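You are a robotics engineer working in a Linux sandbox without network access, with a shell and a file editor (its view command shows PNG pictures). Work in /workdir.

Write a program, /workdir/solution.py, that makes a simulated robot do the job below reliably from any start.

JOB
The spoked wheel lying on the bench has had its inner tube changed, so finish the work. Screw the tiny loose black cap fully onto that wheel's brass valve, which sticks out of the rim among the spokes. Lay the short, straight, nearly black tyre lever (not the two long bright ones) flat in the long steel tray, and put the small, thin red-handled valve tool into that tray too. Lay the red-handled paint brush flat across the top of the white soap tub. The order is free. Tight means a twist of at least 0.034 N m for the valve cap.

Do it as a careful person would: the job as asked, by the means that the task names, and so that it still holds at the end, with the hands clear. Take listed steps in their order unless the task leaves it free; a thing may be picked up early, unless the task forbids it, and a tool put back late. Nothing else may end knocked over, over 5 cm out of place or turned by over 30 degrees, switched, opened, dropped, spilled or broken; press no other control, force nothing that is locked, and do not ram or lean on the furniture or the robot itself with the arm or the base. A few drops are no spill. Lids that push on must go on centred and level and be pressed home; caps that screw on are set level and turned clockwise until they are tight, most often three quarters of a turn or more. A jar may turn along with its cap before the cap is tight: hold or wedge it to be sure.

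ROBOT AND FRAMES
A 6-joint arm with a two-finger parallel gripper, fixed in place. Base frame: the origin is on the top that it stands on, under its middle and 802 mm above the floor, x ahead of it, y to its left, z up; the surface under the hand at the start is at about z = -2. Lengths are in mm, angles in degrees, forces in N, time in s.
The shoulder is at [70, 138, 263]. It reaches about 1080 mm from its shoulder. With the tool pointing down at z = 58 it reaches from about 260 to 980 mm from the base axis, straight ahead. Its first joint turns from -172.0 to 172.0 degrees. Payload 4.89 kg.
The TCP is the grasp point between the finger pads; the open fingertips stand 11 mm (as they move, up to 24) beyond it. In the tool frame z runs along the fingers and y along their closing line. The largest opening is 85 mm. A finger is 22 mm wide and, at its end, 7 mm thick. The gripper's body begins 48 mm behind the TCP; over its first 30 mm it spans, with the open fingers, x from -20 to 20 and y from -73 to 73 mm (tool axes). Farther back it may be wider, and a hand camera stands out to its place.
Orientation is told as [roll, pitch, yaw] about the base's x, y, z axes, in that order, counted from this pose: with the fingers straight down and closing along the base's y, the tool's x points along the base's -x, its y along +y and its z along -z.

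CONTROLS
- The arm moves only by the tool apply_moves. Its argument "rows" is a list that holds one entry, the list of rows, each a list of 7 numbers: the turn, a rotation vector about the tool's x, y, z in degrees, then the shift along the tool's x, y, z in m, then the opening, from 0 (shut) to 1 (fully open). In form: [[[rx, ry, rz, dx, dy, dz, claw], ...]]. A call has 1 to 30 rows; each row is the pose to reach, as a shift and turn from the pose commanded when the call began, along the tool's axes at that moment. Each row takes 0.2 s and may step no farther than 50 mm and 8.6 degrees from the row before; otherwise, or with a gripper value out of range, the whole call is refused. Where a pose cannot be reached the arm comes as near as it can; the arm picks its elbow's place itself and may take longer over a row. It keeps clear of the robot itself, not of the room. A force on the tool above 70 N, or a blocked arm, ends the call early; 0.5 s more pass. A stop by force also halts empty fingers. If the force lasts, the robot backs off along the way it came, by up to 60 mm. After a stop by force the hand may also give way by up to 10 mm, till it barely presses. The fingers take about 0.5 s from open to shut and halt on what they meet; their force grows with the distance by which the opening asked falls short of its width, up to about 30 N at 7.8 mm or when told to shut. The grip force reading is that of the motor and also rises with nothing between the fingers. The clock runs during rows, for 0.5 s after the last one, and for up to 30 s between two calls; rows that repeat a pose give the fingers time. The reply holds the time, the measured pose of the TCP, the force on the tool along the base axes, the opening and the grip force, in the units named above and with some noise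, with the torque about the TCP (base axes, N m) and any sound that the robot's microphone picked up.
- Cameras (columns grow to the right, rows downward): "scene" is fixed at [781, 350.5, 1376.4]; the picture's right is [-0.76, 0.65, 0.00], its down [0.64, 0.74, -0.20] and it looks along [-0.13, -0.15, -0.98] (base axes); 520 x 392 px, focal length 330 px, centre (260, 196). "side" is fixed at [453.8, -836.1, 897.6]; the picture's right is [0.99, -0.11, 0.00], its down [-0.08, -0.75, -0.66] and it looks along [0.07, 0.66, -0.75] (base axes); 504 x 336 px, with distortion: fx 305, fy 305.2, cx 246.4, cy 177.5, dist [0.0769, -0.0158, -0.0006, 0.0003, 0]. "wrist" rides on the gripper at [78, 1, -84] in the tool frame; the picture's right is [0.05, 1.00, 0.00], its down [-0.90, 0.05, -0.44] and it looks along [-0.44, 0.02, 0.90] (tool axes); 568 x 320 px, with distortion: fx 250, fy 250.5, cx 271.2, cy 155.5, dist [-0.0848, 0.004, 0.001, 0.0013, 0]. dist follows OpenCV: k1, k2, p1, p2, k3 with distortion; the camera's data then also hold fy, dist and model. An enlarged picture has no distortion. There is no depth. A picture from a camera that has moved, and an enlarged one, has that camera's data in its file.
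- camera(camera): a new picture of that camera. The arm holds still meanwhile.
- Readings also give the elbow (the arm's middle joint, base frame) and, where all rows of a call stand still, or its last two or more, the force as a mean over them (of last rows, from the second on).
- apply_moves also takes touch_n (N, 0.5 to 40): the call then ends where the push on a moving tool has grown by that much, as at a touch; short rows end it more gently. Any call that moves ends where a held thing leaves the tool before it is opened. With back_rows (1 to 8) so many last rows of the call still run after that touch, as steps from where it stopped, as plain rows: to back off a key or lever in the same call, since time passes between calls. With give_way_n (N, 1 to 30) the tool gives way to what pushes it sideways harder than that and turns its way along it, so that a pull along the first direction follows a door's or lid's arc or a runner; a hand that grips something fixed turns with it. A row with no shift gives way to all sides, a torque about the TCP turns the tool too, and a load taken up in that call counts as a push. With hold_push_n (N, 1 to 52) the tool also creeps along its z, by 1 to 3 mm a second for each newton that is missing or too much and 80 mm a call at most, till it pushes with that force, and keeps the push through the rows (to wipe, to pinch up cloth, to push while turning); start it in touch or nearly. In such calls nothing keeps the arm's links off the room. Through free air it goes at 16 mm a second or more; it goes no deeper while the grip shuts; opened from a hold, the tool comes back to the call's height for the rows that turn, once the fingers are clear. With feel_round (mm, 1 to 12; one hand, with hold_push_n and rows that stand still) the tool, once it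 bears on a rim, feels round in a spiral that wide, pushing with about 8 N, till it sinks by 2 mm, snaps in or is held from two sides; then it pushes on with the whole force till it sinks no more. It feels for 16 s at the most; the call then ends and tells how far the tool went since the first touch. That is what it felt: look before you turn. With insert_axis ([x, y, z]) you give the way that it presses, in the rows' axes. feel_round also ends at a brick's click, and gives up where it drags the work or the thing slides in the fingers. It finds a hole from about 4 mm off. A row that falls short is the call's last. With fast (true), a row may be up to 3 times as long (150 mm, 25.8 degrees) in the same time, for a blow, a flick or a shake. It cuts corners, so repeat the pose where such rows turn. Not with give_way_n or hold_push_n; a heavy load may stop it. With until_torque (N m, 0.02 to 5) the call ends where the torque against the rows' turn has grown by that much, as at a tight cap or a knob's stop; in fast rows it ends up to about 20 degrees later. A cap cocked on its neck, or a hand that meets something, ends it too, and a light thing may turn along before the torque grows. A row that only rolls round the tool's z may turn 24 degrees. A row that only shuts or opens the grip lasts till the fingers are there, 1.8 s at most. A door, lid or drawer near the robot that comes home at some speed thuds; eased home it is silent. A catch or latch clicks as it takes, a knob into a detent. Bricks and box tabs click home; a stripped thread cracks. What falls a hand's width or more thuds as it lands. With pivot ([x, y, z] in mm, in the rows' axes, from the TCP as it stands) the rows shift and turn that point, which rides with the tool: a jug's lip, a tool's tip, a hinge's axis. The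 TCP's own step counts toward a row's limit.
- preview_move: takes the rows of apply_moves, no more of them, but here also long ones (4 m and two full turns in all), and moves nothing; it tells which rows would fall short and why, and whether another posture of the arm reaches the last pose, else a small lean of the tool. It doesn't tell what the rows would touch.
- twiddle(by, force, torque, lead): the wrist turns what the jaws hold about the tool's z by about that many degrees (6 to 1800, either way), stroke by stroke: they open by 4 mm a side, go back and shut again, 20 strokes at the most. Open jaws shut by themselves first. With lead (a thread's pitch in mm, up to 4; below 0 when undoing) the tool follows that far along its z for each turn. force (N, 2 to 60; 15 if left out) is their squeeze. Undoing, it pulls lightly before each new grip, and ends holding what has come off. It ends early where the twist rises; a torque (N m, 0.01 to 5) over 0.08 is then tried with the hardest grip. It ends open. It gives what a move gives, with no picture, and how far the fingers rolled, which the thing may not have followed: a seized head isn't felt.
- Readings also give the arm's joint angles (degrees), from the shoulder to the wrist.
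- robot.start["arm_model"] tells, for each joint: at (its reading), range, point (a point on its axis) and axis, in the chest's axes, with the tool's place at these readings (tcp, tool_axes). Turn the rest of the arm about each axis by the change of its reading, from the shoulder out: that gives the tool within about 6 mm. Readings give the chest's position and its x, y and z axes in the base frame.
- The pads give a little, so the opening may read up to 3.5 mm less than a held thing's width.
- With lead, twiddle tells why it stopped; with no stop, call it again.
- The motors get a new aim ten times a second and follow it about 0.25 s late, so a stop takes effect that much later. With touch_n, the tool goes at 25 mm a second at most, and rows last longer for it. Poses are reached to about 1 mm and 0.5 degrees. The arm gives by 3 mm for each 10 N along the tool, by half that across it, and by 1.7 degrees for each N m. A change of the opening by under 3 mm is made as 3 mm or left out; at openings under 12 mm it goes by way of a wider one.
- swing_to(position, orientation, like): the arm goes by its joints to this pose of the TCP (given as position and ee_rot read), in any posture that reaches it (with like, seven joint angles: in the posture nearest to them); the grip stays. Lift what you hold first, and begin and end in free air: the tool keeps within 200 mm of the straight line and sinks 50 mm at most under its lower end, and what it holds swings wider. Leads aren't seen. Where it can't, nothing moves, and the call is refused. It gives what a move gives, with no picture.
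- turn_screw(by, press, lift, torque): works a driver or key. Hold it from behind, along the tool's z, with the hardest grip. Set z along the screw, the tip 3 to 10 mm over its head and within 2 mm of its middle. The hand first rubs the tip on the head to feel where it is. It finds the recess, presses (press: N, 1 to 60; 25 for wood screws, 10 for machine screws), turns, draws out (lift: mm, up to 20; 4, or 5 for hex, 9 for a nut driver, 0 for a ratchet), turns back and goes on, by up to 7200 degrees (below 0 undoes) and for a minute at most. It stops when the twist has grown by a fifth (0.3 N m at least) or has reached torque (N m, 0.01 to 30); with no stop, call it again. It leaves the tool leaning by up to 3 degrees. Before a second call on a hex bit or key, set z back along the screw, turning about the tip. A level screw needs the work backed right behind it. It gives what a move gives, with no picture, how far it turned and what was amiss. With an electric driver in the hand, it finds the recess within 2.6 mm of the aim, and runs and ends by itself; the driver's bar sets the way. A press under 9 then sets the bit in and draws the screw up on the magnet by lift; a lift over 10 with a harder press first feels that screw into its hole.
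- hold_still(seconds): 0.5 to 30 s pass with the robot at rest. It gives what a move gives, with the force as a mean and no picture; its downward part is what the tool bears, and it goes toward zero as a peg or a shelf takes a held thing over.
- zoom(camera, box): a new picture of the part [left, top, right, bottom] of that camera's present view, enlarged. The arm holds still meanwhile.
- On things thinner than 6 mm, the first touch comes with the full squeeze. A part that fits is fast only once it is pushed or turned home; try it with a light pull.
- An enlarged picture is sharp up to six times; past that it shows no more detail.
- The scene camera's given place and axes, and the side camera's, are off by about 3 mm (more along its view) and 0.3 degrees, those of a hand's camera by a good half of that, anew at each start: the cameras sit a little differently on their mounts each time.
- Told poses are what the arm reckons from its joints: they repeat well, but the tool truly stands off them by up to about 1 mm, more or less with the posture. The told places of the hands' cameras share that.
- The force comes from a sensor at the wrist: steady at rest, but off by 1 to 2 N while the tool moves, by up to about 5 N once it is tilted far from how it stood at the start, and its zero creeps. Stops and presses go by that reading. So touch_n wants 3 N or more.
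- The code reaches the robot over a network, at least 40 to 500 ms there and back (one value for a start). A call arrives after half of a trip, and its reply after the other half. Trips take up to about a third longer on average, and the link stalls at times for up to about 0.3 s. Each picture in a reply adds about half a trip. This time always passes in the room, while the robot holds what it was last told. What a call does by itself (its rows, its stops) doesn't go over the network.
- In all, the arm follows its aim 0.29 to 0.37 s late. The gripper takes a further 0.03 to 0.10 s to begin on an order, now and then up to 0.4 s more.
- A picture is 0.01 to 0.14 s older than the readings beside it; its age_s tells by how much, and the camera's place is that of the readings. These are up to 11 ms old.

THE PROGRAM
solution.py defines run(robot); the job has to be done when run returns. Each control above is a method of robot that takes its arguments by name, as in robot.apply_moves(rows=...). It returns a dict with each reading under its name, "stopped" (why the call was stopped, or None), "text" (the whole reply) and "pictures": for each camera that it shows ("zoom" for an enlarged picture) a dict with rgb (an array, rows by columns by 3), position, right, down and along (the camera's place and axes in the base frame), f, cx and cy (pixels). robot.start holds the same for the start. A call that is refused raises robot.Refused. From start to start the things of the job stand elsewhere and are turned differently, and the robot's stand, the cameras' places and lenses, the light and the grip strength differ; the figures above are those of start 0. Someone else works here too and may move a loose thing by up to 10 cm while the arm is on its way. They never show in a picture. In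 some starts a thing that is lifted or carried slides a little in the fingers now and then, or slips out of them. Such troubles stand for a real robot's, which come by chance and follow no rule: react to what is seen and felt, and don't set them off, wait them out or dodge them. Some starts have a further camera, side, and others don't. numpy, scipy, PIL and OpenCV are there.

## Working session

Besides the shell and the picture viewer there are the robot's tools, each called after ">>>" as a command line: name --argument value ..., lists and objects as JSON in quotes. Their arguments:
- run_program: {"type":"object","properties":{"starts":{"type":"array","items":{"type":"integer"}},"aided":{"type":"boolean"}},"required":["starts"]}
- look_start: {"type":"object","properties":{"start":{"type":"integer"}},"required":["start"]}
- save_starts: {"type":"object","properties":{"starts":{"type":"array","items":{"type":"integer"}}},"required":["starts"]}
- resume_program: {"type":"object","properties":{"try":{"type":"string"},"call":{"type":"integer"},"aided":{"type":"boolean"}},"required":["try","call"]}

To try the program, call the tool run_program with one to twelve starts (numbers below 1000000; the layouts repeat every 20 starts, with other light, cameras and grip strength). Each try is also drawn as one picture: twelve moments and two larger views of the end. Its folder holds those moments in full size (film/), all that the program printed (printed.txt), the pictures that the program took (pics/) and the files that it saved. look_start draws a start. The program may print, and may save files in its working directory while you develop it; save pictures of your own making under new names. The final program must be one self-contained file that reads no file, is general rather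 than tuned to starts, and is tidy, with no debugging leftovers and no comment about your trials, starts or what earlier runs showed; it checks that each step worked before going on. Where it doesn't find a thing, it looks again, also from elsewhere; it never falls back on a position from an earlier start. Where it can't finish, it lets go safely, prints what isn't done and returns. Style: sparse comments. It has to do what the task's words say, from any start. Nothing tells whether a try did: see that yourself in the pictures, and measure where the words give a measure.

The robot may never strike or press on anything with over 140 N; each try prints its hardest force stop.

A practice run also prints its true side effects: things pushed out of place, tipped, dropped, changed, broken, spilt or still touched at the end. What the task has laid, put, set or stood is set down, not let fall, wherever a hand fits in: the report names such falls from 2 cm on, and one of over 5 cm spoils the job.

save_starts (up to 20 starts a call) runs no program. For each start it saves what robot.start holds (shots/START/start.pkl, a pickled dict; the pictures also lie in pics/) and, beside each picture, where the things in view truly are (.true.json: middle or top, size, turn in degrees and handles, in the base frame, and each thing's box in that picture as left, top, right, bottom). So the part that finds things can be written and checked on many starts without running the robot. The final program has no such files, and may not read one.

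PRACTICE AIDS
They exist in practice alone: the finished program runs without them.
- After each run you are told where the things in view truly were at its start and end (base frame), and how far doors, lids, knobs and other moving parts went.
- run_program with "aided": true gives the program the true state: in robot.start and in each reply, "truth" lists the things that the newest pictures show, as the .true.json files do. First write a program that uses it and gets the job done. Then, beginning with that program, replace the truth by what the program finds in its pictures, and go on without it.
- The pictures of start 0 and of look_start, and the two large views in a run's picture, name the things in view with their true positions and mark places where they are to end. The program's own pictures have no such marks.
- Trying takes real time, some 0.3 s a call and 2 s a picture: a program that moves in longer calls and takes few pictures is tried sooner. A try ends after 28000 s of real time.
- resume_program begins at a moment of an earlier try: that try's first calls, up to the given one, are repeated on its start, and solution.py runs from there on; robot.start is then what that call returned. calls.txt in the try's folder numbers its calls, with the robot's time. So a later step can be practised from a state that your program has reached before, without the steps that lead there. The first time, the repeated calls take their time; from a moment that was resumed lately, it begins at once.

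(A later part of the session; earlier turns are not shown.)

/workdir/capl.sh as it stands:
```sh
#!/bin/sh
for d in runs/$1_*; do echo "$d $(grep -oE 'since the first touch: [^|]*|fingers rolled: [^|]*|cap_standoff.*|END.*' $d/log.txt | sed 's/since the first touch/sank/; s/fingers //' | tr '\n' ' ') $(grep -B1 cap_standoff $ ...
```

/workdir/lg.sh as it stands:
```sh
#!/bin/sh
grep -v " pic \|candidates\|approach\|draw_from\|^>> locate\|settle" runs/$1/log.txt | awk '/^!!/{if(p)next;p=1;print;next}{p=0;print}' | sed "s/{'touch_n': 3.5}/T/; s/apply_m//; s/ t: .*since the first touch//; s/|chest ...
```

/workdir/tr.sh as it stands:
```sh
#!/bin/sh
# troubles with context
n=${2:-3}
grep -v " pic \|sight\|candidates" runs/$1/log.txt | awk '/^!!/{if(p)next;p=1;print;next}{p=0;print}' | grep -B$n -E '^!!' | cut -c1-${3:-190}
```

>>> run_program --starts '[63,67,69,77,75,80]'

```text
start 63: the program ran to its end; ended at 540 s after 188 calls; force stops 0; side effects: none; picture: runs/012_start63/film.png
truly, at the start (base frame, mm): worn tyre lever middle [605.0, -16.0, 104.0], turned 46.0 degrees; steel tray top [1019.0, 188.0, -5.0], turned 45.0 degrees; rear wheel middle [466.0, -160.0, 64.0], turned 46.0 degrees; red valve tool middle [785.0, -142.0, -3.0], turned 76.0 degrees; long steel tray middle [1019.0, 188.0, 16.0], turned 45.0 degrees; soap brush middle [938.0, 505.0, 0.0], turned -175.0 degrees; tyre soap tub middle [303.0, 198.0, 8.0], turned 170.0 degrees; sprocket nut middle [467.0, -199.0, 116.0], turned 46.0 degrees; sprocket nut middle [427.0, -161.0, 116.0], turned 46.0 degrees; ninth length of the rear tyre bead middle [342.0, -357.0, 87.0], turned to -0.0 degrees (shut 0.0, open 85.0); rear sprocket middle [466.0, -160.0, 109.0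], turned 46.0 degrees; tenth length of the rear tyre bead middle [426.0, -389.0, 87.0], turned to -0.0 degrees (shut 0.0, open 85.0); sprocket nut middle [505.0, -159.0, 116.0], turned 46.0 degrees; sprocket nut middle [466.0, -121.0, 116.0], turned 46.0 degrees; eighth length of the rear tyre bead middle [276.0, -294.0, 87.0], turned to -0.0 degrees (shut 0.0, open 85.0); eleventh length of the rear tyre bead middle [517.0, -387.0, 87.0], turned to -0.0 degrees (shut 0.0, open 85.0)
truly, at the end (base frame, mm): worn tyre lever middle [977.0, 179.0, 6.0], turned 45.0 degrees; steel tray top [1019.0, 188.0, -5.0], turned 45.0 degrees; rear wheel middle [466.0, -160.0, 64.0], turned 46.0 degrees; red valve tool middle [965.0, 125.0, 7.0], turned -135.0 degrees; long steel tray middle [1019.0, 188.0, 16.0], turned 45.0 degrees; soap brush middle [296.0, 198.0, 33.0], turned -11.0 degrees; tyre soap tub middle [303.0, 198.0, 8.0], turned 170.0 degrees; impact wrench direction switch middle [384.0, 351.0, 158.0], slid to 0.0 (shut 0.0, open 8.0); cordless impact wrench middle [383.0, 359.0, 135.0], turned 64.0 degrees; impact socket middle [427.0, 449.0, 193.0], turned to -0.0 degrees (shut 0.0, open 360.0); second length of the rear tyre bead middle [507.0, 69.0, 87.0], turned to -0.0 degrees (shut 0.0, open 85.0); third length of the rear tyre bead middle [416.0, 67.0, 87.0], turned to -0.0 degrees (shut 0.0, open 85.0); first length of the rear tyre bead middle [591.0, 36.0, 87.0], turned to -0.0 degrees (shut 0.0, open 85.0); fourth length of the rear tyre bead middle [333.0, 30.0, 87.0], turned to -0.0 degrees (shut 0.0, open 85.0); battery pack middle [378.0, 350.0, 18.0], turned 64.0 degrees; sixteenth length of the rear tyre bead middle [657.0, -27.0, 87.0], turned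 to -0.0 degrees (shut 0.0, open 85.0)
truly, parts that move: ninth length of the rear tyre bead turns from 0 (shut) to 85 (open) degrees: -0 at the start, -0 to -0 on the way, -0 at the end; tenth length of the rear tyre bead turns from 0 (shut) to 85 (open) degrees: -0 at the start, -0 to -0 on the way, -0 at the end; eighth length of the rear tyre bead turns from 0 (shut) to 85 (open) degrees: -0 at the start, -0 to -0 on the way, -0 at the end; eleventh length of the rear tyre bead turns from 0 (shut) to 85 (open) degrees: -0 at the start, -0 to -0 on the way, -0 at the end; seventh length of the rear tyre bead turns from 0 (shut) to 85 (open) degrees: -0 at the start, -0 to -0 on the way, -0 at the end; thirteenth length of the rear tyre bead turns from 0 (shut) to 85 (open) degrees: -0 at the start, -0 to -0 on the way, -0 at the end; twelfth length of the rear tyre bead turns from 0 (shut) to 85 (open) degrees: -0 at the start, -0 to -0 on the way, -0 at the end; fourteenth length of the rear tyre bead turns from 0 (shut) to 85 (open) degrees: -0 at the start, -0 to -0 on the way, -0 at the end
All done.

start 67: the program ran to its end; ended at 638 s after 252 calls; force stops 0; side effects: none; picture: runs/012_start67/film.png
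truly, at the start (base frame, mm): worn tyre lever middle [452.0, 380.0, 108.0], turned 86.0 degrees; steel tray top [711.0, 719.0, -2.0], turned 113.0 degrees; rear wheel middle [438.0, 179.0, 68.0], turned 86.0 degrees; red valve tool middle [593.0, 499.0, 0.0], turned 159.0 degrees; long steel tray middle [711.0, 719.0, 19.0], turned 113.0 degrees; soap brush middle [377.0, 869.0, 2.0], turned 91.0 degrees; tyre soap tub middle [149.0, 581.0, 11.0], turned -95.0 degrees; impact socket middle [-13.0, 636.0, 196.0], turned to -0.0 degrees (shut 0.0, open 360.0); impact wrench direction switch middle [7.0, 531.0, 161.0], slid to 0.0 (shut 0.0, open 8.0); cordless impact wrench middle [2.0, 537.0, 138.0], turned 99.0 degrees; second length of the rear tyre bead middle [322.0, 380.0, 91.0], turned to -0.0 degrees (shut 0.0, open 85.0); battery pack middle [59.0, 806.0, 66.0], turned 86.0 degrees; battery pack middle [4.0, 527.0, 21.0], turned 99.0 degrees; third length of the rear tyre bead middle [254.0, 321.0, 91.0], turned to -0.0 degrees (shut 0.0, open 85.0); first length of the rear tyre bead middle [408.0, 410.0, 91.0], turned to -0.0 degrees (shut 0.0, open 85.0); battery charger middle [84.0, 804.0, 16.0], turned 86.0 degrees
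truly, at the end (base frame, mm): worn tyre lever middle [713.0, 651.0, 9.0], turned -68.0 degrees; steel tray top [711.0, 719.0, -2.0], turned 113.0 degrees; rear wheel middle [438.0, 179.0, 68.0], turned 86.0 degrees; red valve tool middle [751.0, 627.0, 10.0], turned -78.0 degrees; long steel tray middle [711.0, 719.0, 19.0], turned 113.0 degrees; soap brush middle [370.0, 861.0, 2.0], turned 91.0 degrees; tyre soap tub middle [149.0, 581.0, 11.0], turned -95.0 degrees; second length of the rear tyre bead middle [322.0, 381.0, 91.0], turned to -0.0 degrees (shut 0.0, open 85.0); third length of the rear tyre bead middle [254.0, 321.0, 91.0], turned to -0.0 degrees (shut 0.0, open 85.0); impact wrench direction switch middle [7.0, 531.0, 161.0], slid to 0.0 (shut 0.0, open 8.0); cordless impact wrench middle [2.0, 537.0, 138.0], turned 99.0 degrees; first length of the rear tyre bead middle [408.0, 410.0, 91.0], turned to -0.0 degrees (shut 0.0, open 85.0); fourth length of the rear tyre bead middle [214.0, 239.0, 91.0], turned to -0.0 degrees (shut 0.0, open 85.0); impact socket middle [-13.0, 636.0, 196.0], turned to -0.0 degrees (shut 0.0, open 360.0); sprocket nut middle [413.0, 208.0, 121.0], turned 86.0 degrees; sixteenth length of the rear tyre bead middle [499.0, 404.0, 91.0], turned to -0.0 degrees (shut 0.0, open 85.0)
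truly, parts that move: impact socket turns from 0 (shut) to 360 (open) degrees: -0 at the start, -0 to -0 on the way, -0 at the end; impact wrench direction switch slides from 0 (shut) to 8 (open) mm: 0 at the start, 0 to 0 on the way, 0 at the end; second length of the rear tyre bead turns from 0 (shut) to 85 (open) degrees: -0 at the start, -0 to -0 on the way, -0 at the end; third length of the rear tyre bead turns from 0 (shut) to 85 (open) degrees: -0 at the start, -0 to -0 on the way, -0 at the end; first length of the rear tyre bead turns from 0 (shut) to 85 (open) degrees: -0 at the start, -0 to -0 on the way, -0 at the end; ninth length of the rear tyre bead turns from 0 (shut) to 85 (open) degrees: -0 at the start, -0 to -0 on the way, -0 at the end; tenth length of the rear tyre bead turns from 0 (shut) to 85 (open) degrees: -0 at the start, -0 to -0 on the way, -0 at the end; eighth length of the rear tyre bead turns from 0 (shut) to 85 (open) degrees: -0 at the start, -0 to -0 on the way, -0 at the end
Trouble: the arm was held up.
Trouble: the arm was held up.
Trouble: the arm was held up.
Trouble: the arm was held up.
Trouble: the arm was held up.
Not done: brush across the soap tub.

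start 69: the program ran to its end; ended at 612 s after 234 calls; force stops 0; side effects: none; picture: runs/012_start69/film.png
truly, at the start (base frame, mm): worn tyre lever middle [458.0, 280.0, 110.0], turned 85.0 degrees; steel tray top [722.0, 795.0, -1.0], turned 96.0 degrees; rear wheel middle [441.0, 80.0, 70.0], turned 85.0 degrees; red valve tool middle [720.0, 311.0, 1.0], turned -117.0 degrees; long steel tray middle [722.0, 795.0, 20.0], turned 96.0 degrees; soap brush middle [340.0, 662.0, 4.0], turned -85.0 degrees; tyre soap tub middle [64.0, 329.0, 13.0], turned 8.0 degrees; second length of the rear tyre bead middle [329.0, 284.0, 93.0], turned to -0.0 degrees (shut 0.0, open 85.0); first length of the rear tyre bead middle [415.0, 311.0, 93.0], turned to -0.0 degrees (shut 0.0, open 85.0); third length of the rear tyre bead middle [260.0, 225.0, 93.0], turned to -0.0 degrees (shut 0.0, open 85.0); sixteenth length of the rear tyre bead middle [506.0, 303.0, 93.0], turned to -0.0 degrees (shut 0.0, open 85.0); sprocket nut middle [416.0, 110.0, 122.0], turned 85.0 degrees; fourth length of the rear tyre bead middle [218.0, 145.0, 93.0], turned to -0.0 degrees (shut 0.0, open 85.0); sprocket nut middle [471.0, 105.0, 122.0], turned 85.0 degrees; fifteenth length of the rear tyre bead middle [586.0, 262.0, 93.0], turned to -0.0 degrees (shut 0.0, open 85.0); rear sprocket middle [441.0, 80.0, 115.0], turned 85.0 degrees
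truly, at the end (base frame, mm): worn tyre lever middle [702.0, 734.0, 10.0], turned 96.0 degrees; steel tray top [722.0, 795.0, -1.0], turned 96.0 degrees; rear wheel middle [441.0, 80.0, 70.0], turned 85.0 degrees; red valve tool middle [734.0, 698.0, 11.0], turned -94.0 degrees; long steel tray middle [722.0, 795.0, 20.0], turned 96.0 degrees; soap brush middle [63.0, 333.0, 38.0], turned -82.0 degrees; tyre soap tub middle [64.0, 329.0, 13.0], turned 8.0 degrees; impact socket middle [-37.0, 609.0, 198.0], turned to -0.0 degrees (shut 0.0, open 360.0); impact wrench direction switch middle [53.0, 551.0, 163.0], slid to 0.0 (shut 0.0, open 8.0); cordless impact wrench middle [45.0, 551.0, 139.0], turned 145.0 degrees; battery pack middle [53.0, 545.0, 22.0], turned 145.0 degrees; battery pack middle [74.0, 713.0, 68.0], turned 85.0 degrees; battery charger plug middle [-38.0, 793.0, 105.0], turned 85.0 degrees; battery charger middle [99.0, 711.0, 18.0], turned 85.0 degrees
truly, parts that move: second length of the rear tyre bead turns from 0 (shut) to 85 (open) degrees: -0 at the start, -0 to -0 on the way, -0 at the end; first length of the rear tyre bead turns from 0 (shut) to 85 (open) degrees: -0 at the start, -0 to -0 on the way, -0 at the end; third length of the rear tyre bead turns from 0 (shut) to 85 (open) degrees: -0 at the start, -0 to -0 on the way, -0 at the end; sixteenth length of the rear tyre bead turns from 0 (shut) to 85 (open) degrees: -0 at the start, -0 to -0 on the way, -0 at the end; fourth length of the rear tyre bead turns from 0 (shut) to 85 (open) degrees: -0 at the start, -0 to -0 on the way, -0 at the end; fifteenth length of the rear tyre bead turns from 0 (shut) to 85 (open) degrees: -0 at the start, -0 to -0 on the way, -0 at the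 end; eighth length of the rear tyre bead turns from 0 (shut) to 85 (open) degrees: -0 at the start, -0 to -0 on the way, -0 at the end; ninth length of the rear tyre bead turns from 0 (shut) to 85 (open) degrees: -0 at the start, -0 to -0 on the way, -0 at the end
Trouble: the brush slipped out of the fingers.
Trouble: the arm was held up.
All done.

start 77: the program ran to its end; ended at 614 s after 288 calls; force stops 0; side effects: none; picture: runs/012_start77/film.png
truly, at the start (base frame, mm): worn tyre lever middle [576.0, -11.0, 104.0], turned 48.0 degrees; steel tray top [922.0, 127.0, -5.0], turned -130.0 degrees; rear wheel middle [441.0, -160.0, 64.0], turned 48.0 degrees; red valve tool middle [966.0, 8.0, -3.0], turned -143.0 degrees; long steel tray middle [922.0, 127.0, 16.0], turned -130.0 degrees; soap brush middle [765.0, 304.0, -1.0], turned 29.0 degrees; tyre soap tub middle [473.0, 335.0, 8.0], turned 116.0 degrees; sprocket nut middle [439.0, -121.0, 116.0], turned 48.0 degrees; second length of the rear tyre bead middle [475.0, 70.0, 87.0], turned to -0.0 degrees (shut 0.0, open 85.0); first length of the rear tyre bead middle [561.0, 39.0, 87.0], turned to -0.0 degrees (shut 0.0, open 85.0); sprocket nut middle [480.0, -158.0, 116.0], turned 48.0 degrees; rear sprocket middle [441.0, -160.0, 109.0], turned 48.0 degrees; third length of the rear tyre bead middle [385.0, 66.0, 87.0], turned to -0.0 degrees (shut 0.0, open 85.0); sprocket nut middle [402.0, -162.0, 116.0], turned 48.0 degrees; sixteenth length of the rear tyre bead middle [628.0, -22.0, 87.0], turned to -0.0 degrees (shut 0.0, open 85.0); sprocket nut middle [443.0, -199.0, 116.0], turned 48.0 degrees
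truly, at the end (base frame, mm): worn tyre lever middle [961.0, 137.0, 6.0], turned 50.0 degrees; steel tray top [922.0, 127.0, -5.0], turned -130.0 degrees; rear wheel middle [441.0, -160.0, 64.0], turned 48.0 degrees; red valve tool middle [961.0, 178.0, 7.0], turned -130.0 degrees; long steel tray middle [922.0, 127.0, 16.0], turned -130.0 degrees; soap brush middle [765.0, 305.0, -1.0], turned 27.0 degrees; tyre soap tub middle [473.0, 335.0, 8.0], turned 116.0 degrees; second length of the rear tyre bead middle [475.0, 70.0, 87.0], turned to -0.0 degrees (shut 0.0, open 85.0); third length of the rear tyre bead middle [385.0, 66.0, 87.0], turned to -0.0 degrees (shut 0.0, open 85.0); first length of the rear tyre bead middle [561.0, 39.0, 87.0], turned to -0.0 degrees (shut 0.0, open 85.0); impact wrench direction switch middle [370.0, 420.0, 158.0], slid to 0.0 (shut 0.0, open 8.0); cordless impact wrench middle [369.0, 427.0, 135.0], turned 66.0 degrees; impact wrench trigger middle [379.0, 449.0, 146.0], slid to -0.0 (shut 0.0, open 7.0); fourth length of the rear tyre bead middle [303.0, 27.0, 87.0], turned to -0.0 degrees (shut 0.0, open 85.0); sixteenth length of the rear tyre bead middle [628.0, -21.0, 87.0], turned to -0.0 degrees (shut 0.0, open 85.0); impact socket middle [410.0, 519.0, 193.0], turned to -0.0 degrees (shut 0.0, open 360.0)
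truly, parts that move: second length of the rear tyre bead turns from 0 (shut) to 85 (open) degrees: -0 at the start, -0 to -0 on the way, -0 at the end; first length of the rear tyre bead turns from 0 (shut) to 85 (open) degrees: -0 at the start, -0 to -0 on the way, -0 at the end; third length of the rear tyre bead turns from 0 (shut) to 85 (open) degrees: -0 at the start, -0 to -0 on the way, -0 at the end; sixteenth length of the rear tyre bead turns from 0 (shut) to 85 (open) degrees: -0 at the start, -0 to -0 on the way, -0 at the end; eighth length of the rear tyre bead turns from 0 (shut) to 85 (open) degrees: -0 at the start, -0 to -0 on the way, -0 at the end; ninth length of the rear tyre bead turns from 0 (shut) to 85 (open) degrees: -0 at the start, -0 to -0 on the way, -0 at the end; seventh length of the rear tyre bead turns from 0 (shut) to 85 (open) degrees: -0 at the start, -0 to -0 on the way, -0 at the end; tenth length of the rear tyre bead turns from 0 (shut) to 85 (open) degrees: -0 at the start, -0 to -0 on the way, -0 at the end
Trouble: the arm was held up.
Trouble: the arm was held up.
Trouble: the arm was held up.
Trouble: the arm was held up.
Trouble: the arm was held up.
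Not done: brush across the soap tub.

start 75: the program ran to its end; ended at 1046 s after 470 calls; force stops 0; side effects: none; picture: runs/012_start75/film.png
truly, at the start (base frame, mm): worn tyre lever middle [608.0, -52.0, 106.0], turned 43.0 degrees; steel tray top [1000.0, 49.0, -5.0], turned -137.0 degrees; rear wheel middle [460.0, -188.0, 66.0], turned 43.0 degrees; red valve tool middle [705.0, -73.0, -3.0], turned 61.0 degrees; long steel tray middle [1000.0, 49.0, 16.0], turned -137.0 degrees; soap brush middle [752.0, 194.0, 0.0], turned 64.0 degrees; tyre soap tub middle [242.0, 341.0, 9.0], turned 171.0 degrees; sprocket nut middle [461.0, -149.0, 119.0], turned 43.0 degrees; sprocket nut middle [499.0, -190.0, 119.0], turned 43.0 degrees; sprocket nut middle [421.0, -186.0, 119.0], turned 43.0 degrees; rear sprocket middle [460.0, -188.0, 112.0], turned 43.0 degrees; sprocket nut middle [458.0, -227.0, 119.0], turned 43.0 degrees; second length of the rear tyre bead middle [515.0, 38.0, 90.0], turned to -0.0 degrees (shut 0.0, open 85.0); first length of the rear tyre bead middle [597.0, 0.0, 90.0], turned to -0.0 degrees (shut 0.0, open 85.0); third length of the rear tyre bead middle [424.0, 42.0, 90.0], turned to -0.0 degrees (shut 0.0, open 85.0); sixteenth length of the rear tyre bead middle [659.0, -67.0, 90.0], turned to -0.0 degrees (shut 0.0, open 85.0)
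truly, at the end (base frame, mm): worn tyre lever middle [973.0, -8.0, 10.0], turned 43.0 degrees; steel tray top [1000.0, 49.0, -5.0], turned -137.0 degrees; rear wheel middle [460.0, -188.0, 66.0], turned 42.0 degrees; red valve tool middle [705.0, -73.0, -3.0], turned 61.0 degrees; long steel tray middle [1000.0, 49.0, 16.0], turned -137.0 degrees; soap brush middle [746.0, 197.0, 0.0], turned 64.0 degrees; tyre soap tub middle [242.0, 341.0, 9.0], turned 171.0 degrees; second length of the rear tyre bead middle [515.0, 38.0, 90.0], turned to -0.0 degrees (shut 0.0, open 85.0); third length of the rear tyre bead middle [424.0, 42.0, 90.0], turned to -0.0 degrees (shut 0.0, open 85.0); first length of the rear tyre bead middle [597.0, 0.0, 90.0], turned to -0.0 degrees (shut 0.0, open 85.0); impact wrench direction switch middle [376.0, 368.0, 159.0], slid to 0.0 (shut 0.0, open 8.0); cordless impact wrench middle [374.0, 375.0, 135.0], turned 79.0 degrees; fourth length of the rear tyre bead middle [339.0, 11.0, 90.0], turned to -0.0 degrees (shut 0.0, open 85.0); sixteenth length of the rear tyre bead middle [658.0, -67.0, 90.0], turned to -0.0 degrees (shut 0.0, open 85.0); sprocket nut middle [461.0, -149.0, 119.0], turned 42.0 degrees; impact socket middle [392.0, 473.0, 194.0], turned to -0.0 degrees (shut 0.0, open 360.0)
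truly, parts that move: second length of the rear tyre bead turns from 0 (shut) to 85 (open) degrees: -0 at the start, -0 to -0 on the way, -0 at the end; first length of the rear tyre bead turns from 0 (shut) to 85 (open) degrees: -0 at the start, -0 to -0 on the way, -0 at the end; third length of the rear tyre bead turns from 0 (shut) to 85 (open) degrees: -0 at the start, -0 to -0 on the way, -0 at the end; sixteenth length of the rear tyre bead turns from 0 (shut) to 85 (open) degrees: -0 at the start, -0 to -0 on the way, -0 at the end; eighth length of the rear tyre bead turns from 0 (shut) to 85 (open) degrees: -0 at the start, -0 to -0 on the way, -0 at the end; ninth length of the rear tyre bead turns from 0 (shut) to 85 (open) degrees: -0 at the start, -0 to -0 on the way, -0 at the end; seventh length of the rear tyre bead turns from 0 (shut) to 85 (open) degrees: -0 at the start, -0 to -0 on the way, -0 at the end; tenth length of the rear tyre bead turns from 0 (shut) to 85 (open) degrees: -0 at the start, -0 to -0 on the way, -0 at the end
Trouble: the valve tool could not be made out from close by.
Trouble: the valve tool could not be made out from close by.
Trouble: the valve tool could not be made out from close by.
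Trouble: the valve tool could not be made out from close by.
Trouble: the valve tool could not be made out from close by.
Trouble: the arm was held up.
Trouble: the arm was held up.
Trouble: the arm was held up.
Trouble: the arm was held up.
Trouble: the arm was held up.
Not done: valve tool into the tray; brush across the soap tub.

start 80: the program ran to its end; ended at 633 s after 275 calls; force stops 0; side effects: soap brush was dropped, not set down; soap brush was let fall 12 cm into its place; picture: runs/012_start80/film.png
truly, at the start (base frame, mm): worn tyre lever middle [594.0, -49.0, 111.0], turned 44.0 degrees; steel tray top [1118.0, 190.0, 2.0], turned 40.0 degrees; rear wheel middle [449.0, -188.0, 71.0], turned 44.0 degrees; red valve tool middle [773.0, -107.0, 4.0], turned 130.0 degrees; long steel tray middle [1118.0, 190.0, 23.0], turned 40.0 degrees; soap brush middle [743.0, 258.0, 6.0], turned -132.0 degrees; tyre soap tub middle [319.0, 247.0, 15.0], turned 129.0 degrees; eleventh length of the rear tyre bead middle [489.0, -417.0, 94.0], turned to -0.0 degrees (shut 0.0, open 85.0); twelfth length of the rear tyre bead middle [574.0, -384.0, 94.0], turned to -0.0 degrees (shut 0.0, open 85.0); tenth length of the rear tyre bead middle [399.0, -415.0, 94.0], turned to -0.0 degrees (shut 0.0, open 85.0); sprocket nut middle [448.0, -227.0, 123.0], turned 44.0 degrees; thirteenth length of the rear tyre bead middle [639.0, -321.0, 94.0], turned to -0.0 degrees (shut 0.0, open 85.0); sprocket nut middle [488.0, -188.0, 123.0], turned 44.0 degrees; rear sprocket middle [449.0, -188.0, 116.0], turned 44.0 degrees; sprocket nut middle [410.0, -187.0, 123.0], turned 44.0 degrees; ninth length of the rear tyre bead middle [316.0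, -378.0, 94.0], turned to -0.0 degrees (shut 0.0, open 85.0)
truly, at the end (base frame, mm): worn tyre lever middle [1059.0, 173.0, 12.0], turned 41.0 degrees; steel tray top [1116.0, 191.0, 2.0], turned 40.0 degrees; rear wheel middle [449.0, -188.0, 71.0], turned 44.0 degrees; red valve tool middle [1041.0, 128.0, 14.0], turned -149.0 degrees; long steel tray middle [1116.0, 191.0, 23.0], turned 40.0 degrees; soap brush middle [751.0, 244.0, 6.0], turned -141.0 degrees; tyre soap tub middle [319.0, 247.0, 15.0], turned 129.0 degrees; second length of the rear tyre bead middle [500.0, 39.0, 94.0], turned to -0.0 degrees (shut 0.0, open 85.0); third length of the rear tyre bead middle [409.0, 42.0, 94.0], turned to -0.0 degrees (shut 0.0, open 85.0); impact socket middle [488.0, 429.0, 200.0], turned to -0.0 degrees (shut 0.0, open 360.0); first length of the rear tyre bead middle [583.0, 3.0, 94.0], turned to -0.0 degrees (shut 0.0, open 85.0); impact wrench direction switch middle [389.0, 391.0, 165.0], slid to 0.0 (shut 0.0, open 8.0); cordless impact wrench middle [393.0, 396.0, 142.0], turned 19.0 degrees; impact wrench trigger middle [416.0, 404.0, 153.0], slid to -0.0 (shut 0.0, open 7.0); fourth length of the rear tyre bead middle [324.0, 9.0, 94.0], turned to -0.0 degrees (shut 0.0, open 85.0); sixteenth length of the rear tyre bead middle [645.0, -63.0, 94.0], turned to -0.0 degrees (shut 0.0, open 85.0)
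truly, parts that move: eleventh length of the rear tyre bead turns from 0 (shut) to 85 (open) degrees: -0 at the start, -0 to -0 on the way, -0 at the end; twelfth length of the rear tyre bead turns from 0 (shut) to 85 (open) degrees: -0 at the start, -0 to -0 on the way, -0 at the end; tenth length of the rear tyre bead turns from 0 (shut) to 85 (open) degrees: -0 at the start, -0 to -0 on the way, -0 at the end; thirteenth length of the rear tyre bead turns from 0 (shut) to 85 (open) degrees: -0 at the start, -0 to -0 on the way, -0 at the end; ninth length of the rear tyre bead turns from 0 (shut) to 85 (open) degrees: -0 at the start, -0 to -0 on the way, -0 at the end; eighth length of the rear tyre bead turns from 0 (shut) to 85 (open) degrees: -0 at the start, -0 to -0 on the way, -0 at the end; seventh length of the rear tyre bead turns from 0 (shut) to 85 (open) degrees: -0 at the start, -0 to -0 on the way, -0 at the end; sixth length of the rear tyre bead turns from 0 (shut) to 85 (open) degrees: -0 at the start, -0 to -0 on the way, -0 at the end
Trouble: the valve tool slipped out of the fingers.
Trouble: the arm was held up.
Trouble: the arm was held up.
Trouble: the arm was held up.
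Trouble: the arm was held up.
Trouble: the arm was held up.
Not done: brush across the soap tub.
```

```bash
cd /workdir && ./tr.sh 012_start67 8 | head -30; echo; ./tr.sh 012_start80 7 | head -60; ./capl.sh 012
```

```text
    #142 apply_m 12 {'touch_n': 3.5} [377.4, 891.4, 28.0] [-0.1, -15.1, 91.2] F [-0.3, -0.6, 0.1] o 62.3  
    #143 apply_m 13 {'touch_n': 3.5} [377.4, 895.2, 14.3] [0.0, -15.1, 91.1] F [-0.4, 0.3, 0.5] o 62.3 STOP row 13: touch 
    #144 apply_m 1 {'touch_n': 3.5} [377.5, 895.2, 14.2] [0.0, -15.1, 90.7] F [0.3, -0.4, 2.0] o 62.3  
    #145 apply_m 3  [377.8, 895.4, 16.8] [0.0, -15.2, 90.7] F [0.4, -1.7, 7.5] o 51.3  
    #146 apply_m 2  [377.7, 895.5, 16.8] [0.0, -15.2, 90.7] F [0.1, 0.0, 7.4] o 51.3  
  grasp (brush) -> True
    #147 apply_m 4  [377.3, 891.0, 27.0] [0.0, -15.2, 90.7] F [-0.5, 0.3, -1.3] o 51.3  
    #148 apply_m 2  [377.2, 891.0, 27.1] [0.0, -15.2, 90.7] F [-0.1, 0.1, -1.1] o 51.3  
!! take the arm was held up
--
  approach (brush) -> (H[25.4  0.  24. ] z[ 26   0 -97], 50, True)
    #168 apply_m 12 {'touch_n': 3.5} [378.4, 891.6, 27.1] [0.0, -15.0, 90.8] F [-0.5, -0.3, -0.1] o 62.1  
    #169 apply_m 13 {'touch_n': 3.5} [378.3, 895.2, 14.4] [0.0, -15.0, 90.8] F [-0.8, 0.2, 2.2] o 62.1  
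    #170 apply_m 3  [378.3, 895.3, 16.8] [0.0, -15.1, 90.7] F [-0.8, 1.6, 4.2] o 50.8  
    #171 apply_m 2  [378.3, 895.3, 16.8] [0.0, -15.1, 90.7] F [-0.9, -1.2, 6.5] o 50.8  
  grasp (brush) -> True
    #172 apply_m 4  [378.8, 891.5, 27.2] [0.0, -15.1, 90.7] F [-0.3, 0.5, -0.9] o 50.8  
    #173 apply_m 2  [378.6, 891.6, 27.7] [0.0, -15.1, 90.7] F [0.1, 0.4, -0.8] o 50.8  
!! take the arm was held up
--
  approach (brush) -> (H[25.4  0.  24. ] z[ 26   0 -97], 50, True)
    #193 apply_m 12 {'touch_n': 3.5} [377.1, 891.6, 27.6] [0.1, -15.1, 89.4] F [0.0, 0.5, 0.5] o 62.3  
    #194 apply_m 13 {'touch_n': 3.5} [376.9, 896.1, 14.0] [0.0, -15.1, 89.4] F [-0.7, 0.1, 2.2] o 62.3  
    #195 apply_m 3  [377.4, 896.1, 16.6] [0.0, -15.2, 89.6] F [-1.1, -0.6, 6.4] o 51.3  
    #196 apply_m 2  [377.4, 896.1, 16.6] [0.0, -15.2, 89.6] F [-0.9, -0.5, 6.2] o 51.3  
  grasp (brush) -> True
    #197 apply_m 4  [377.3, 891.7, 27.8] [0.0, -15.2, 89.7] F [-0.9, 0.6, -0.6] o 51.3  
    #198 apply_m 2  [377.3, 891.7, 27.7] [0.0, -15.2, 89.7] F [-0.5, 0.3, -0.6] o 51.3  
!! take the arm was held up
--

    #114 apply_m 1  [784.6, -121.9, 24.5] [0.0, 30.0, -50.3] F [-0.5, -0.6, -1.7] o 25.2  
    #115 apply_m 3  [784.6, -121.8, 24.4] [0.0, 30.0, -50.3] F [-0.2, -0.5, -2.3] o 14.1  
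  grasp (valve tool) -> True
    #116 apply_m 4  [789.2, -127.8, 37.4] [0.0, 30.0, -50.3] F [-0.6, -0.2, -2.0] o 14.1  
    #117 apply_m 6  [810.0, -152.2, 93.9] [0.0, 30.0, -50.3] F [0.8, 0.2, -3.0] o 14.1  
>> lay (valve tool, tray)
    #118 apply_m 26  [855.7, -95.5, 249.6] [2.8, 22.3, -50.0] F [-0.4, -0.6, -2.0] o 0.0 STOP row 10: the held thing left the tool 
!! has_stayed the valve tool slipped out of the fingers
--
    #165 apply_m 12 {'touch_n': 3.5} [725.2, 238.6, 30.1] [0.0, 0.0, 47.9] F [-0.8, 0.5, -0.2] o 62.2  
    #166 apply_m 13 {'touch_n': 3.5} [725.3, 238.6, 16.0] [0.0, 0.0, 47.9] F [-0.5, -0.1, 1.9] o 62.2  
    #167 apply_m 3  [726.0, 238.6, 18.8] [0.0, 0.0, 47.9] F [-0.1, 0.7, 7.6] o 50.7  
    #168 apply_m 2  [726.0, 238.6, 18.8] [0.0, 0.0, 47.9] F [-0.8, 0.6, 8.9] o 50.7  
  grasp (brush) -> True
    #169 apply_m 4  [725.1, 238.3, 29.7] [0.2, 0.4, 47.9] F [-0.7, 0.9, -1.8] o 50.7  
    #170 apply_m 2  [725.0, 238.2, 29.6] [0.2, 0.4, 47.9] F [-0.5, 0.8, -2.1] o 50.7  
!! take the arm was held up
--
    #190 apply_m 12 {'touch_n': 3.5} [728.0, 236.3, 29.5] [0.1, 0.0, 48.7] F [-0.9, 0.0, -0.6] o 62.5  
    #191 apply_m 13 {'touch_n': 3.5} [728.4, 236.2, 16.1] [0.0, 0.0, 48.7] F [-0.8, 0.1, 1.1] o 62.5  
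    #192 apply_m 3  [728.3, 236.1, 18.6] [-0.1, 0.0, 48.7] F [-0.2, 0.5, 8.1] o 51.1  
    #193 apply_m 2  [728.3, 236.1, 18.6] [0.0, 0.0, 48.7] F [0.2, 1.9, 7.9] o 51.1  
  grasp (brush) -> True
    #194 apply_m 4  [727.6, 235.7, 29.3] [0.0, 0.0, 48.7] F [-0.1, 0.6, -1.6] o 51.1  
    #195 apply_m 2  [727.5, 235.9, 30.1] [0.0, 0.0, 48.7] F [-0.1, 1.1, -1.2] o 51.1  
!! take the arm was held up
--
    #215 apply_m 12 {'touch_n': 3.5} [728.5, 236.4, 29.6] [-0.3, -0.1, 49.3] F [-0.2, 0.0, -1.0] o 62.5  
    #216 apply_m 13 {'touch_n': 3.5} [728.7, 235.9, 16.0] [-0.2, -0.1, 49.0] F [0.5, 0.7, 1.4] o 62.5  
    #217 apply_m 3  [728.7, 236.1, 18.7] [0.0, 0.0, 48.9] F [-2.4, -0.2, 9.6] o 51.1  
    #218 apply_m 2  [728.7, 236.1, 18.7] [0.0, 0.0, 48.9] F [-2.5, -0.2, 9.8] o 51.1  
  grasp (brush) -> True
    #219 apply_m 4  [728.0, 235.9, 29.5] [0.0, 0.0, 48.8] F [-0.5, 0.8, -1.0] o 51.1  
    #220 apply_m 2  [727.9, 235.9, 29.9] [0.0, 0.0, 48.8] F [-0.7, 0.6, -1.0] o 51.1  
!! take the arm was held up
--
    #241 apply_m 13 {'touch_n': 3.5} [730.1, 235.4, 15.9] [0.0, 0.1, 49.9] F [-0.8, 0.1, 0.9] o 62.5 STOP row 13: touch 
    #242 apply_m 1 {'touch_n': 3.5} [730.2, 235.3, 15.9] [-0.1, -0.4, 49.9] F [-0.4, -0.6, 2.3] o 62.5  
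    #243 apply_m 3  [730.2, 235.9, 18.5] [0.0, -0.3, 49.9] F [0.2, 1.6, 8.4] o 50.7  
    #244 apply_m 2  [730.2, 235.9, 18.5] [0.0, -0.3, 49.9] F [0.3, 1.6, 8.3] o 50.7  
  grasp (brush) -> True
    #245 apply_m 4  [729.2, 235.7, 30.1] [0.0, -0.3, 49.9] F [0.1, 0.2, -1.8] o 50.7  
    #246 apply_m 2  [729.3, 235.7, 30.1] [0.0, -0.3, 49.9] F [-0.2, -0.1, -2.0] o 50.7  
!! take the arm was held up
--
    #266 apply_m 12 {'touch_n': 3.5} [730.6, 235.4, 30.1] [0.1, 0.3, 50.4] F [-0.3, 0.4, -0.4] o 62.5  
    #267 apply_m 13 {'touch_n': 3.5} [730.7, 235.4, 15.9] [0.0, 0.3, 50.0] F [-0.9, 0.3, 1.6] o 62.5  
    #268 apply_m 3  [731.1, 235.4, 18.7] [0.0, 0.0, 49.9] F [-2.9, 0.1, 6.2] o 50.7  
    #269 apply_m 2  [731.1, 235.4, 18.7] [0.0, 0.0, 49.9] F [-2.9, -0.1, 6.1] o 50.7  
  grasp (brush) -> True
    #270 apply_m 4  [730.8, 235.4, 29.9] [0.0, 0.0, 49.9] F [-0.4, 0.1, -1.5] o 50.7  
    #271 apply_m 2  [730.8, 235.4, 29.9] [0.0, 0.0, 49.9] F [-0.3, 0.1, -1.4] o 50.7  
!! take the arm was held up
>> recover ()
    #272 apply_m 9  [731.0, 235.2, 100.1] [0.0, 0.0, 49.9] F [-0.2, 0.3, -1.7] o 50.7  
    #273 apply_m 14  [731.0, 235.5, 201.1] [-0.1, -0.1, 49.9] F [0.1, 0.8, -0.8] o 0.0 STOP row 6: the held thing left the tool 
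!! recover the brush slipped out of the fingers
runs/012_start63 sank: [-0.3, 0.0, -0.3] rolled: 648.0 rolled: 1.0 cap_standoff () -> -0.02 END cpu 14 calls [188, 53] valve [ 600.3 -267.8  101.5] bench -8.9 [ 2.1 -1.   1.5  0.1  0.  -0. ]  (0.96, [ 600.5 -268.3   95.7    0.     0. ]) 
runs/012_start67 sank: [-0.1, -0.1, -0.1] rolled: 622.0 rolled: 0.0 cap_standoff () -> -0.93 END cpu 17 calls [252, 66] valve [610.6 182.5 106.5] bench -6.100000000000001 [ 0.5  0.4  1.4  0.  -0.  -0. ]  (0.97, [611.3 182.5  99.8   0.    0. ]) 
runs/012_start69 sank: [-0.1, -0.1, 0.0] rolled: 650.0 rolled: 0.0 cap_standoff () -> 0.02 END cpu 18 calls [234, 74] valve [613.7  81.  108. ] bench -3.8999999999999986 [ 0.8  0.6 -0.2 -0.2  0.  -0. ]  (0.95, [613.7  81.1 102.2   0.    0. ]) 
runs/012_start75 sank: [0.6, -1.1, -4.5] rolled: 650.0 rolled: 0.0 cap_standoff () -> -0.74 END cpu 41 calls [470, 145] valve [ 586.3 -303.7  103.7] bench -8.4 [ 1.4  1.4  1.6  0.   0.  -0. ]  (0.95, [ 586.3 -304.4   97.2    0.     0. ]) 
runs/012_start77 sank: [-0.6, 1.2, -4.5] rolled: 643.0 rolled: 1.0 cap_standoff () -> -0.07 END cpu 22 calls [288, 86] valve [ 577.2 -264.1  100. ] bench -10.5 [ 0.7  1.6  0.6  0.1  0.  -0. ]  (0.97, [ 578.2 -264.1   94.1    0.     0. ]) 
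runs/012_start80 sank: [-1.5, 1.5, -4.5] rolled: 650.0 rolled: 1.0 cap_standoff () -> -0.19 END cpu 17 calls [275, 72] valve [ 578.1 -301.3  108.1] bench -2.1000000000000014 [ 1.2  1.3  0.5 -0.1  0.1 -0. ]  (0.93, [ 578.3 -301.6  102.1    0.     0. ]) 
```

```bash
cd /workdir && ./tr.sh 012_start69 9 | head -40; echo; ./lg.sh 012_start75 | awk '/take \(valve tool/{p=1} p' | head -40
```

```text
  approach (brush) -> (H[-32.3  -0.   26. ] z[-13   0 -99], 23, True)
    #166 apply_m 12 {'touch_n': 3.5} [336.8, 693.3, 31.8] [0.1, -7.5, 94.9] F [0.2, 0.4, 0.7] o 35.1  
    #167 apply_m 13 {'touch_n': 3.5} [336.5, 695.9, 20.1] [0.1, -7.5, 94.9] F [0.7, 0.7, 0.8] o 35.1 STOP row 13: touch 
    #168 apply_m 3 {'touch_n': 3.5} [336.6, 695.8, 20.1] [0.1, -7.5, 94.9] F [0.6, 0.8, 1.3] o 35.1 STOP row 3: touch 
    #169 apply_m 1  [336.4, 695.7, 21.3] [0.1, -7.5, 94.9] F [-0.2, 0.6, 0.8] o 35.1  
    #170 apply_m 3  [336.2, 695.0, 22.0] [-0.2, -7.5, 94.6] F [0.3, 1.2, 0.7] o 24.0  
  grasp (brush) -> True
    #171 apply_m 4  [336.0, 693.9, 36.5] [-0.2, -7.6, 94.6] F [0.1, 0.3, -0.6] o 24.0  
    #172 apply_m 6  [336.8, 687.0, 83.4] [-0.2, -7.6, 94.6] F [0.2, 0.8, 0.2] o 0.0 STOP row 5: the held thing left the tool 
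!! take the brush slipped out of the fingers
--
  approach (brush) -> (H[26.7  0.  23.2] z[ 13   0 -99], 50, True)
    #187 apply_m 12 {'touch_n': 3.5} [344.5, 638.5, 29.4] [0.1, 7.6, 93.1] F [-0.5, 0.1, 0.1] o 62.1  
    #188 apply_m 13 {'touch_n': 3.5} [344.1, 636.9, 15.4] [0.0, 7.6, 93.1] F [-0.3, 0.3, 0.5] o 62.1 STOP row 13: touch 
    #189 apply_m 2 {'touch_n': 3.5} [344.0, 636.0, 15.5] [0.0, 7.5, 93.1] F [-0.9, 1.1, 2.5] o 62.1  
    #190 apply_m 3  [343.9, 635.9, 17.9] [0.0, 7.2, 93.2] F [-2.0, 1.8, 9.0] o 51.3  
    #191 apply_m 2  [343.9, 635.9, 17.9] [0.0, 7.2, 93.2] F [-0.7, 1.1, 9.0] o 51.3  
  grasp (brush) -> True
    #192 apply_m 4  [344.1, 637.2, 28.8] [0.0, 7.3, 93.2] F [-0.7, 0.5, -1.2] o 51.3  
    #193 apply_m 2  [344.1, 637.1, 29.2] [0.0, 7.2, 93.2] F [-0.5, 0.4, -1.4] o 51.3  
!! take the arm was held up

>> take (valve tool)
 #100 13 [639.3, 135.4, 115.9] [-0.3, 0.0, 149.9] F [0.2, -1.4, 0.1] o 85.1 
 sight (valve tool, .) -> [709.8 98.7 96.6 244.2 0. ]
 #102 8 [756.2, 124.6, 194.7] [0.0, 0.0, 124.2] F [0.1, -1.2, -0.1] o 85.1 
 sight (valve tool, .) -> None
 #104 10 [619.6, 158.5, 186.4] [0.0, 0.0, 77.7] F [0.6, -0.7, -0.4] o 85.1 
 sight (valve tool, .) -> None
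 #106 8 [720.9, 128.8, 214.3] [0.1, -0.1, 74.6] F [0.7, -1.6, 0.1] o 85.1 
 sight (valve tool, .) -> None
 #108 8 [823.2, 104.4, 185.7] [0.2, -0.1, 72.6] F [0.2, -1.4, -0.3] o 85.1 
 sight (valve tool, .) -> None
 examine (valve tool, [702.3 95.9 -8.4 242. 0. ]) -> False
>> survey (-55)
 #110 30 [229.2, -476.3, 304.0] [0.2, 0.0, -76.8] F [-0.4, -1.3, -1.1] o 85.1 
 #111 4 [133.8, -463.8, 383.1] [0.0, 0.0, -97.5] F [-0.5, -2.1, -1.2] o 85.1 
 #122 30 [730.5, 34.7, 123.5] [-0.4, 0.2, -8.6] F [0.7, -1.0, -0.2] o 85.1 
 #123 2 [737.2, 95.4, 108.6] [-0.1, 0.1, -3.3] F [0.4, -1.8, -0.4] o 85.1 
 sight (valve tool, .) -> [679.5 104.1 96.6 243.9 0. ]
 #125 12 [743.0, 120.7, 206.5] [-0.2, -0.1, 74.0] F [0.3, -1.1, -0.7] o 85.1 
 sight (valve tool, .) -> None
 #127 17 [781.2, 139.5, 185.7] [0.0, 0.0, -49.6] F [0.0, -1.1, -1.0] o 85.1 
 sight (valve tool, .) -> [705.3 -38.3 26.6 60.5 0. ]
 fit valve tool2 -> (0.17, [708. -42.5 12.9 71.8 26.6])
 #129 10 [805.5, -80.7, 115.8] [0.1, 0.1, -91.3] F [0.3, -0.8, -0.3] o 85.1 
 sight (valve tool, .) -> [722.2 -60.3 26.6 61.8 0. ]
 fit valve tool2 -> (-0.04, [722.9 -57.6 24.2 56.6 20.9])
 fit valve tool2 -> (0.52, [704.4 -70.4 -10.2 61.3 7.6])
 fit valve tool2 -> (0.50, [703.2 -71.8 -8.4 61.1 0. ])
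 examine (valve tool, [705.2 100.1 -8.4 242.6 0. ]) -> True
 plan_grip (valve tool, ()) -> None
 plan_grip (valve tool, ()) -> (H[38.9 0. 27.2] z[-38 0 -92], 3)
 #131 21 [742.6, -1.2, 120.3] [0.1, 22.6, 61.2] F [0.0, -1.8, -0.3] o 85.1 
 #132 3 [742.7, -1.4, 120.0] [0.1, 22.6, 61.1] F [0.0, -1.8, -0.3] o 15.6 
 #133 4 [731.7, -19.3, 69.3] [0.1, 22.6, 61.1] F [-0.8, -1.8, -0.5] o 15.6 
 still_there (valve tool) -> False
 #135 4 [742.1, -1.0, 119.9] [0.1, 22.6, 61.1] F [-0.2, -1.7, -1.6] o 15.6 
 #136 3 [742.1, -1.1, 119.8] [0.1, 22.6, 61.1] F [0.0, -1.8, -1.4] o 85.1 
 #137 11 [793.4, 18.0, 85.2] [0.0, -0.1, -9.3] F [0.5, -0.8, 0.5] o 85.1 
 sight (valve tool, .) -> [703.7 -73. -8.4 61.5 0. ]
 #139 13 [812.4, -40.3, 81.3] [0.1, -0.1, 86.7] F [-0.5, -1.6, -0.5] o 85.1 
```

```bash
cd /workdir && for f in runs/*/log.txt; do if grep -q "left the tool" $f; then echo "== $f"; grep -E "approach|grasp \(|left the tool" $f | grep -B2 "left the tool" | grep -v "^--\|grasp (" | cut -c1-150; fi; done; echo; for f in runs/00[5-9]*/log.txt runs/01*/log.txt; do echo -n "$(basename $(dirname $f)):$(grep -c 'left the tool' $f) "; done
```

```text
== runs/008_start2/log.txt
    #221 apply_m 8  [439.0, 223.5, 177.4] [7.9, 1.9, -65.1] F [0.6, -0.4, 0.0] o 0.0 STOP stopped in row 5: the held thing left the tool; the commande
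== runs/010_start40/log.txt
!! approach the arm was held up
    #35 apply_m 9  [857.7, 179.2, 62.6] [0.0, -26.4, 43.1] F [-0.4, -0.3, 0.5] o 27.6 STOP row 3: the held thing left the tool 
== runs/011_start43/log.txt
  approach (valve cap) -> (H[ 0.  0. 25.] z[   0    0 -100], 12.50)
  approach (valve tool) -> (H[ 5.  -5.  31.7] z[-38  21 -90], 13)
    #145 apply_m 21  [930.0, 70.6, 143.6] [6.9, -8.7, -37.8] F [0.3, 0.5, -1.2] o 0.0 STOP row 19: the held thing left the tool 
== runs/011_start49/log.txt
  approach (valve cap) -> (H[ 0.  0. 25.] z[   0    0 -100], 12.50)
  approach (valve tool) -> (H[-11.   -2.7  29.9] z[-38  11 -92], 13)
    #108 apply_m 6  [704.4, 305.1, 83.1] [7.9, 22.3, -113.3] F [0.1, 0.1, -0.5] o 0.0 STOP row 5: the held thing left the tool 
== runs/011_start60/log.txt
  approach (valve cap) -> (H[ 0.  0. 25.] z[   0    0 -100], 12.50)
  approach (valve tool) -> (H[-40.5   2.5  29.8] z[ 50 -11 -86], 13)
    #109 apply_m 26  [883.8, -81.6, 258.9] [9.7, 18.0, -46.5] F [-1.1, 0.0, -0.5] o 0.0 STOP row 12: the held thing left the tool 
  approach (valve tool) -> (H[-39.    5.   31.7] z[ 38 -21 -90], 13)
    #129 apply_m 25  [832.9, -123.6, 234.0] [13.5, 20.3, -30.7] F [-1.0, -0.2, -0.4] o 0.0 STOP row 7: the held thing left the tool 
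== runs/012_start67/log.txt
  approach (brush) -> (H[25.4  0.  24. ] z[ 26   0 -97], 50, True)
    #249 apply_m 9  [375.0, 883.0, 57.7] [0.1, -15.1, 88.6] F [-1.0, 0.5, 0.1] o 0.0 STOP row 5: the held thing left the tool 
== runs/012_start69/log.txt
  approach (brush) -> (H[-32.3  -0.   26. ] z[-13   0 -99], 23, True)
    #172 apply_m 6  [336.8, 687.0, 83.4] [-0.2, -7.6, 94.6] F [0.2, 0.8, 0.2] o 0.0 STOP row 5: the held thing left the tool 
== runs/012_start80/log.txt
  approach (valve tool) -> (H[-18.5   0.   27.3] z[ 50   0 -87], 13, True)
    #118 apply_m 26  [855.7, -95.5, 249.6] [2.8, 22.3, -50.0] F [-0.4, -0.6, -2.0] o 0.0 STOP row 10: the held thing left the tool 
  approach (brush) -> (H[28.   0.  21.9] z[   0    0 -100], 50, True)
    #273 apply_m 14  [731.0, 235.5, 201.1] [-0.1, -0.1, 49.9] F [0.1, 0.8, -0.8] o 0.0 STOP row 6: the held thing left the tool 

005_start0:0 006_start0:0 007_start21:0 007_start22:0 007_start23:0 007_start24:0 007_start26:0 007_start27:0 007_start28:0 007_start31:0 007_start33:0 007_start35:0 007_start37:0 007_start38:0 008_start2:1 009_start2:0 010_start40:1 010_start41:0 010_start42:0 010_start55:0 011_start43:1 011_start44:0 011_start47:0 011_start48:0 011_start49:1 011_start57:0 011_start60:2 011_start61:0 012_start63:0 012_start67:1 012_start69:1 012_start75:0 012_start77:0 012_start80:2 
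```

```bash
cd /workdir && cat ds.py t0.py; ls runs/012_start75 runs/012_start75/pics | head -20; sed -n 1,12p runs/012_start80/calls.txt | cut -c1-200
```

```text
import pickle,glob,numpy as np,cv2
def load(d):
    out=[]
    with open(d+'/log.pkl','rb') as f:
        while True:
            try: out.append(pickle.load(f))
            except EOFError: return out
def runs(pat='007_*'): return {d.split('/')[1]:load(d) for d in sorted(glob.glob('runs/'+pat))}
def grid(ims,cols,out='pics/a.png',W=1700):
    h=max(i.shape[0] for i in ims); w=max(i.shape[1] for i in ims)
    G=np.zeros((h*((len(ims)+cols-1)//cols),w*cols,3),np.uint8)
    for k,i in enumerate(ims):
        if i.ndim==2: i=np.dstack([i]*3)
        G[h*(k//cols):h*(k//cols)+i.shape[0],w*(k%cols):w*(k%cols)+i.shape[1]]=np.clip(i,0,255)
    if G.shape[1]>W: G=cv2.resize(G,None,fx=W/G.shape[1],fy=W/G.shape[1],interpolation=cv2.INTER_AREA)
    cv2.imwrite(out,G[...,::-1])
from ds import *
import os
os.system('cat src/[a-z]_*.py > sol%d.tmp; mv sol%d.tmp sol.py'%(os.getpid(),os.getpid()))
from sol import *
np.set_printoptions(precision=1, suppress=True, linewidth=200)
def get(L,tag): return [l[1] for l in L if l[0]==tag]
def scene(L): return stitch(get(L,'scene')[0],get(L,'tile'),3)
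NAMES={'wheel':'rear wheel','valve cap':'valve cap','tyre lever':'worn tyre lever','valve tool':'red valve tool','brush':'soap brush','soap tub':'tyre soap tub','tray':'long steel tray','impact wrench':'cordless impact wrench','valve':'valve pin'}
def draw(view,sh,pose,W=340,H=260,txt='',zoom=None):
    c=view.pixels(sh.corners(pose,6)); lo,hi=c.min(0),c.max(0); m=(lo+hi)/2; k=zoom or min(W/(hi-lo)[0],H/(hi-lo)[1],12)*.8
    A=np.array([[k,0,W/2-k*m[0]],[0,k,H/2-k*m[1]]]); im=cv2.warpAffine((255*(view.rgb/255)**.8).astype(np.uint8),A,(W,H))
    for o in sh.outlines:
        if isinstance(o,Patch): continue
        for q in view.pixels(to_base(pose,o.points+UP*o.high)): cv2.circle(im,tuple(np.round(A@[*q,1]).astype(int).tolist()),1,(0,255,255),-1)
    cv2.putText(im,txt,(3,14),0,.5,(0,255,0),1); return im
def tpose(T,sh):
    t=T[NAMES[sh.name]]; return pose_at(np.array(t['centre'])-UP*sh.size[2]/2,t.get('yaw',0))
def rscene(L,k=0):
    S=[l['pic'] for l in L if l['cam']=='scene'][10*k:10*k+10]; return stitch(S[0],S[1:],3)
def rview(l):
    a=Arm.__new__(Arm); a.hand=Hand(*l['hand']); a.opening=l['opening']; a.held={s.name:s for s in HOLDS}.get(l['held']); a.grip=l['grip'] and Hand(*l['grip']); a.lens_error=l['err']
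    a.call=lambda *x,**k:{'pictures':{'wrist':l['pic']}}
    return a.look()
runs/012_start75:
calls.txt
film
film.png
log.pkl
log.txt
pics
printed.txt
solution.py

runs/012_start75/pics:
000_scene.json
000_scene.png
000_side.json
000_side.png
000_wrist.json
000_wrist.png
002_scene.json
002_scene.png
003_zoom.json
1 4.2 s apply_moves
2 4.3 s camera
3 4.4 s zoom
4 4.5 s zoom
5 4.7 s zoom
6 4.8 s zoom
7 5.0 s zoom
8 5.1 s zoom
9 5.3 s zoom
10 5.4 s zoom
11 5.6 s zoom
12 15.6 s apply_moves
```

```bash
cd /workdir && cat > solution.py <<'EOF'
import numpy as np
def run(robot):
    def mv(rows):
        r = robot.apply_moves(rows=[rows]); print(r['t'], r['position'], r['opening'], r['grasp_force'], r['wrist_force'], r['stopped']); return r
    def pic(): robot.zoom(camera='wrist', box=[176,160,376,273])
    pic()
    mv([[0,0,0,0,0,-0.004*i,0] for i in range(1,5)]); pic()
    mv([[0,0,0,0,0,-0.011*i,0] for i in range(1,7)]); pic()
    for k in range(3):
        mv([[0,0,0,0,0,0,0]]*15); pic()
    for k in range(3):
        mv([[0,0,0,0,0,-0.02*i,0] for i in range(1,9)]); pic()
        mv([[0,0,0,0,0,0.02*i,0] for i in range(1,9)]); pic()
EOF
```

```text
(no output)
```

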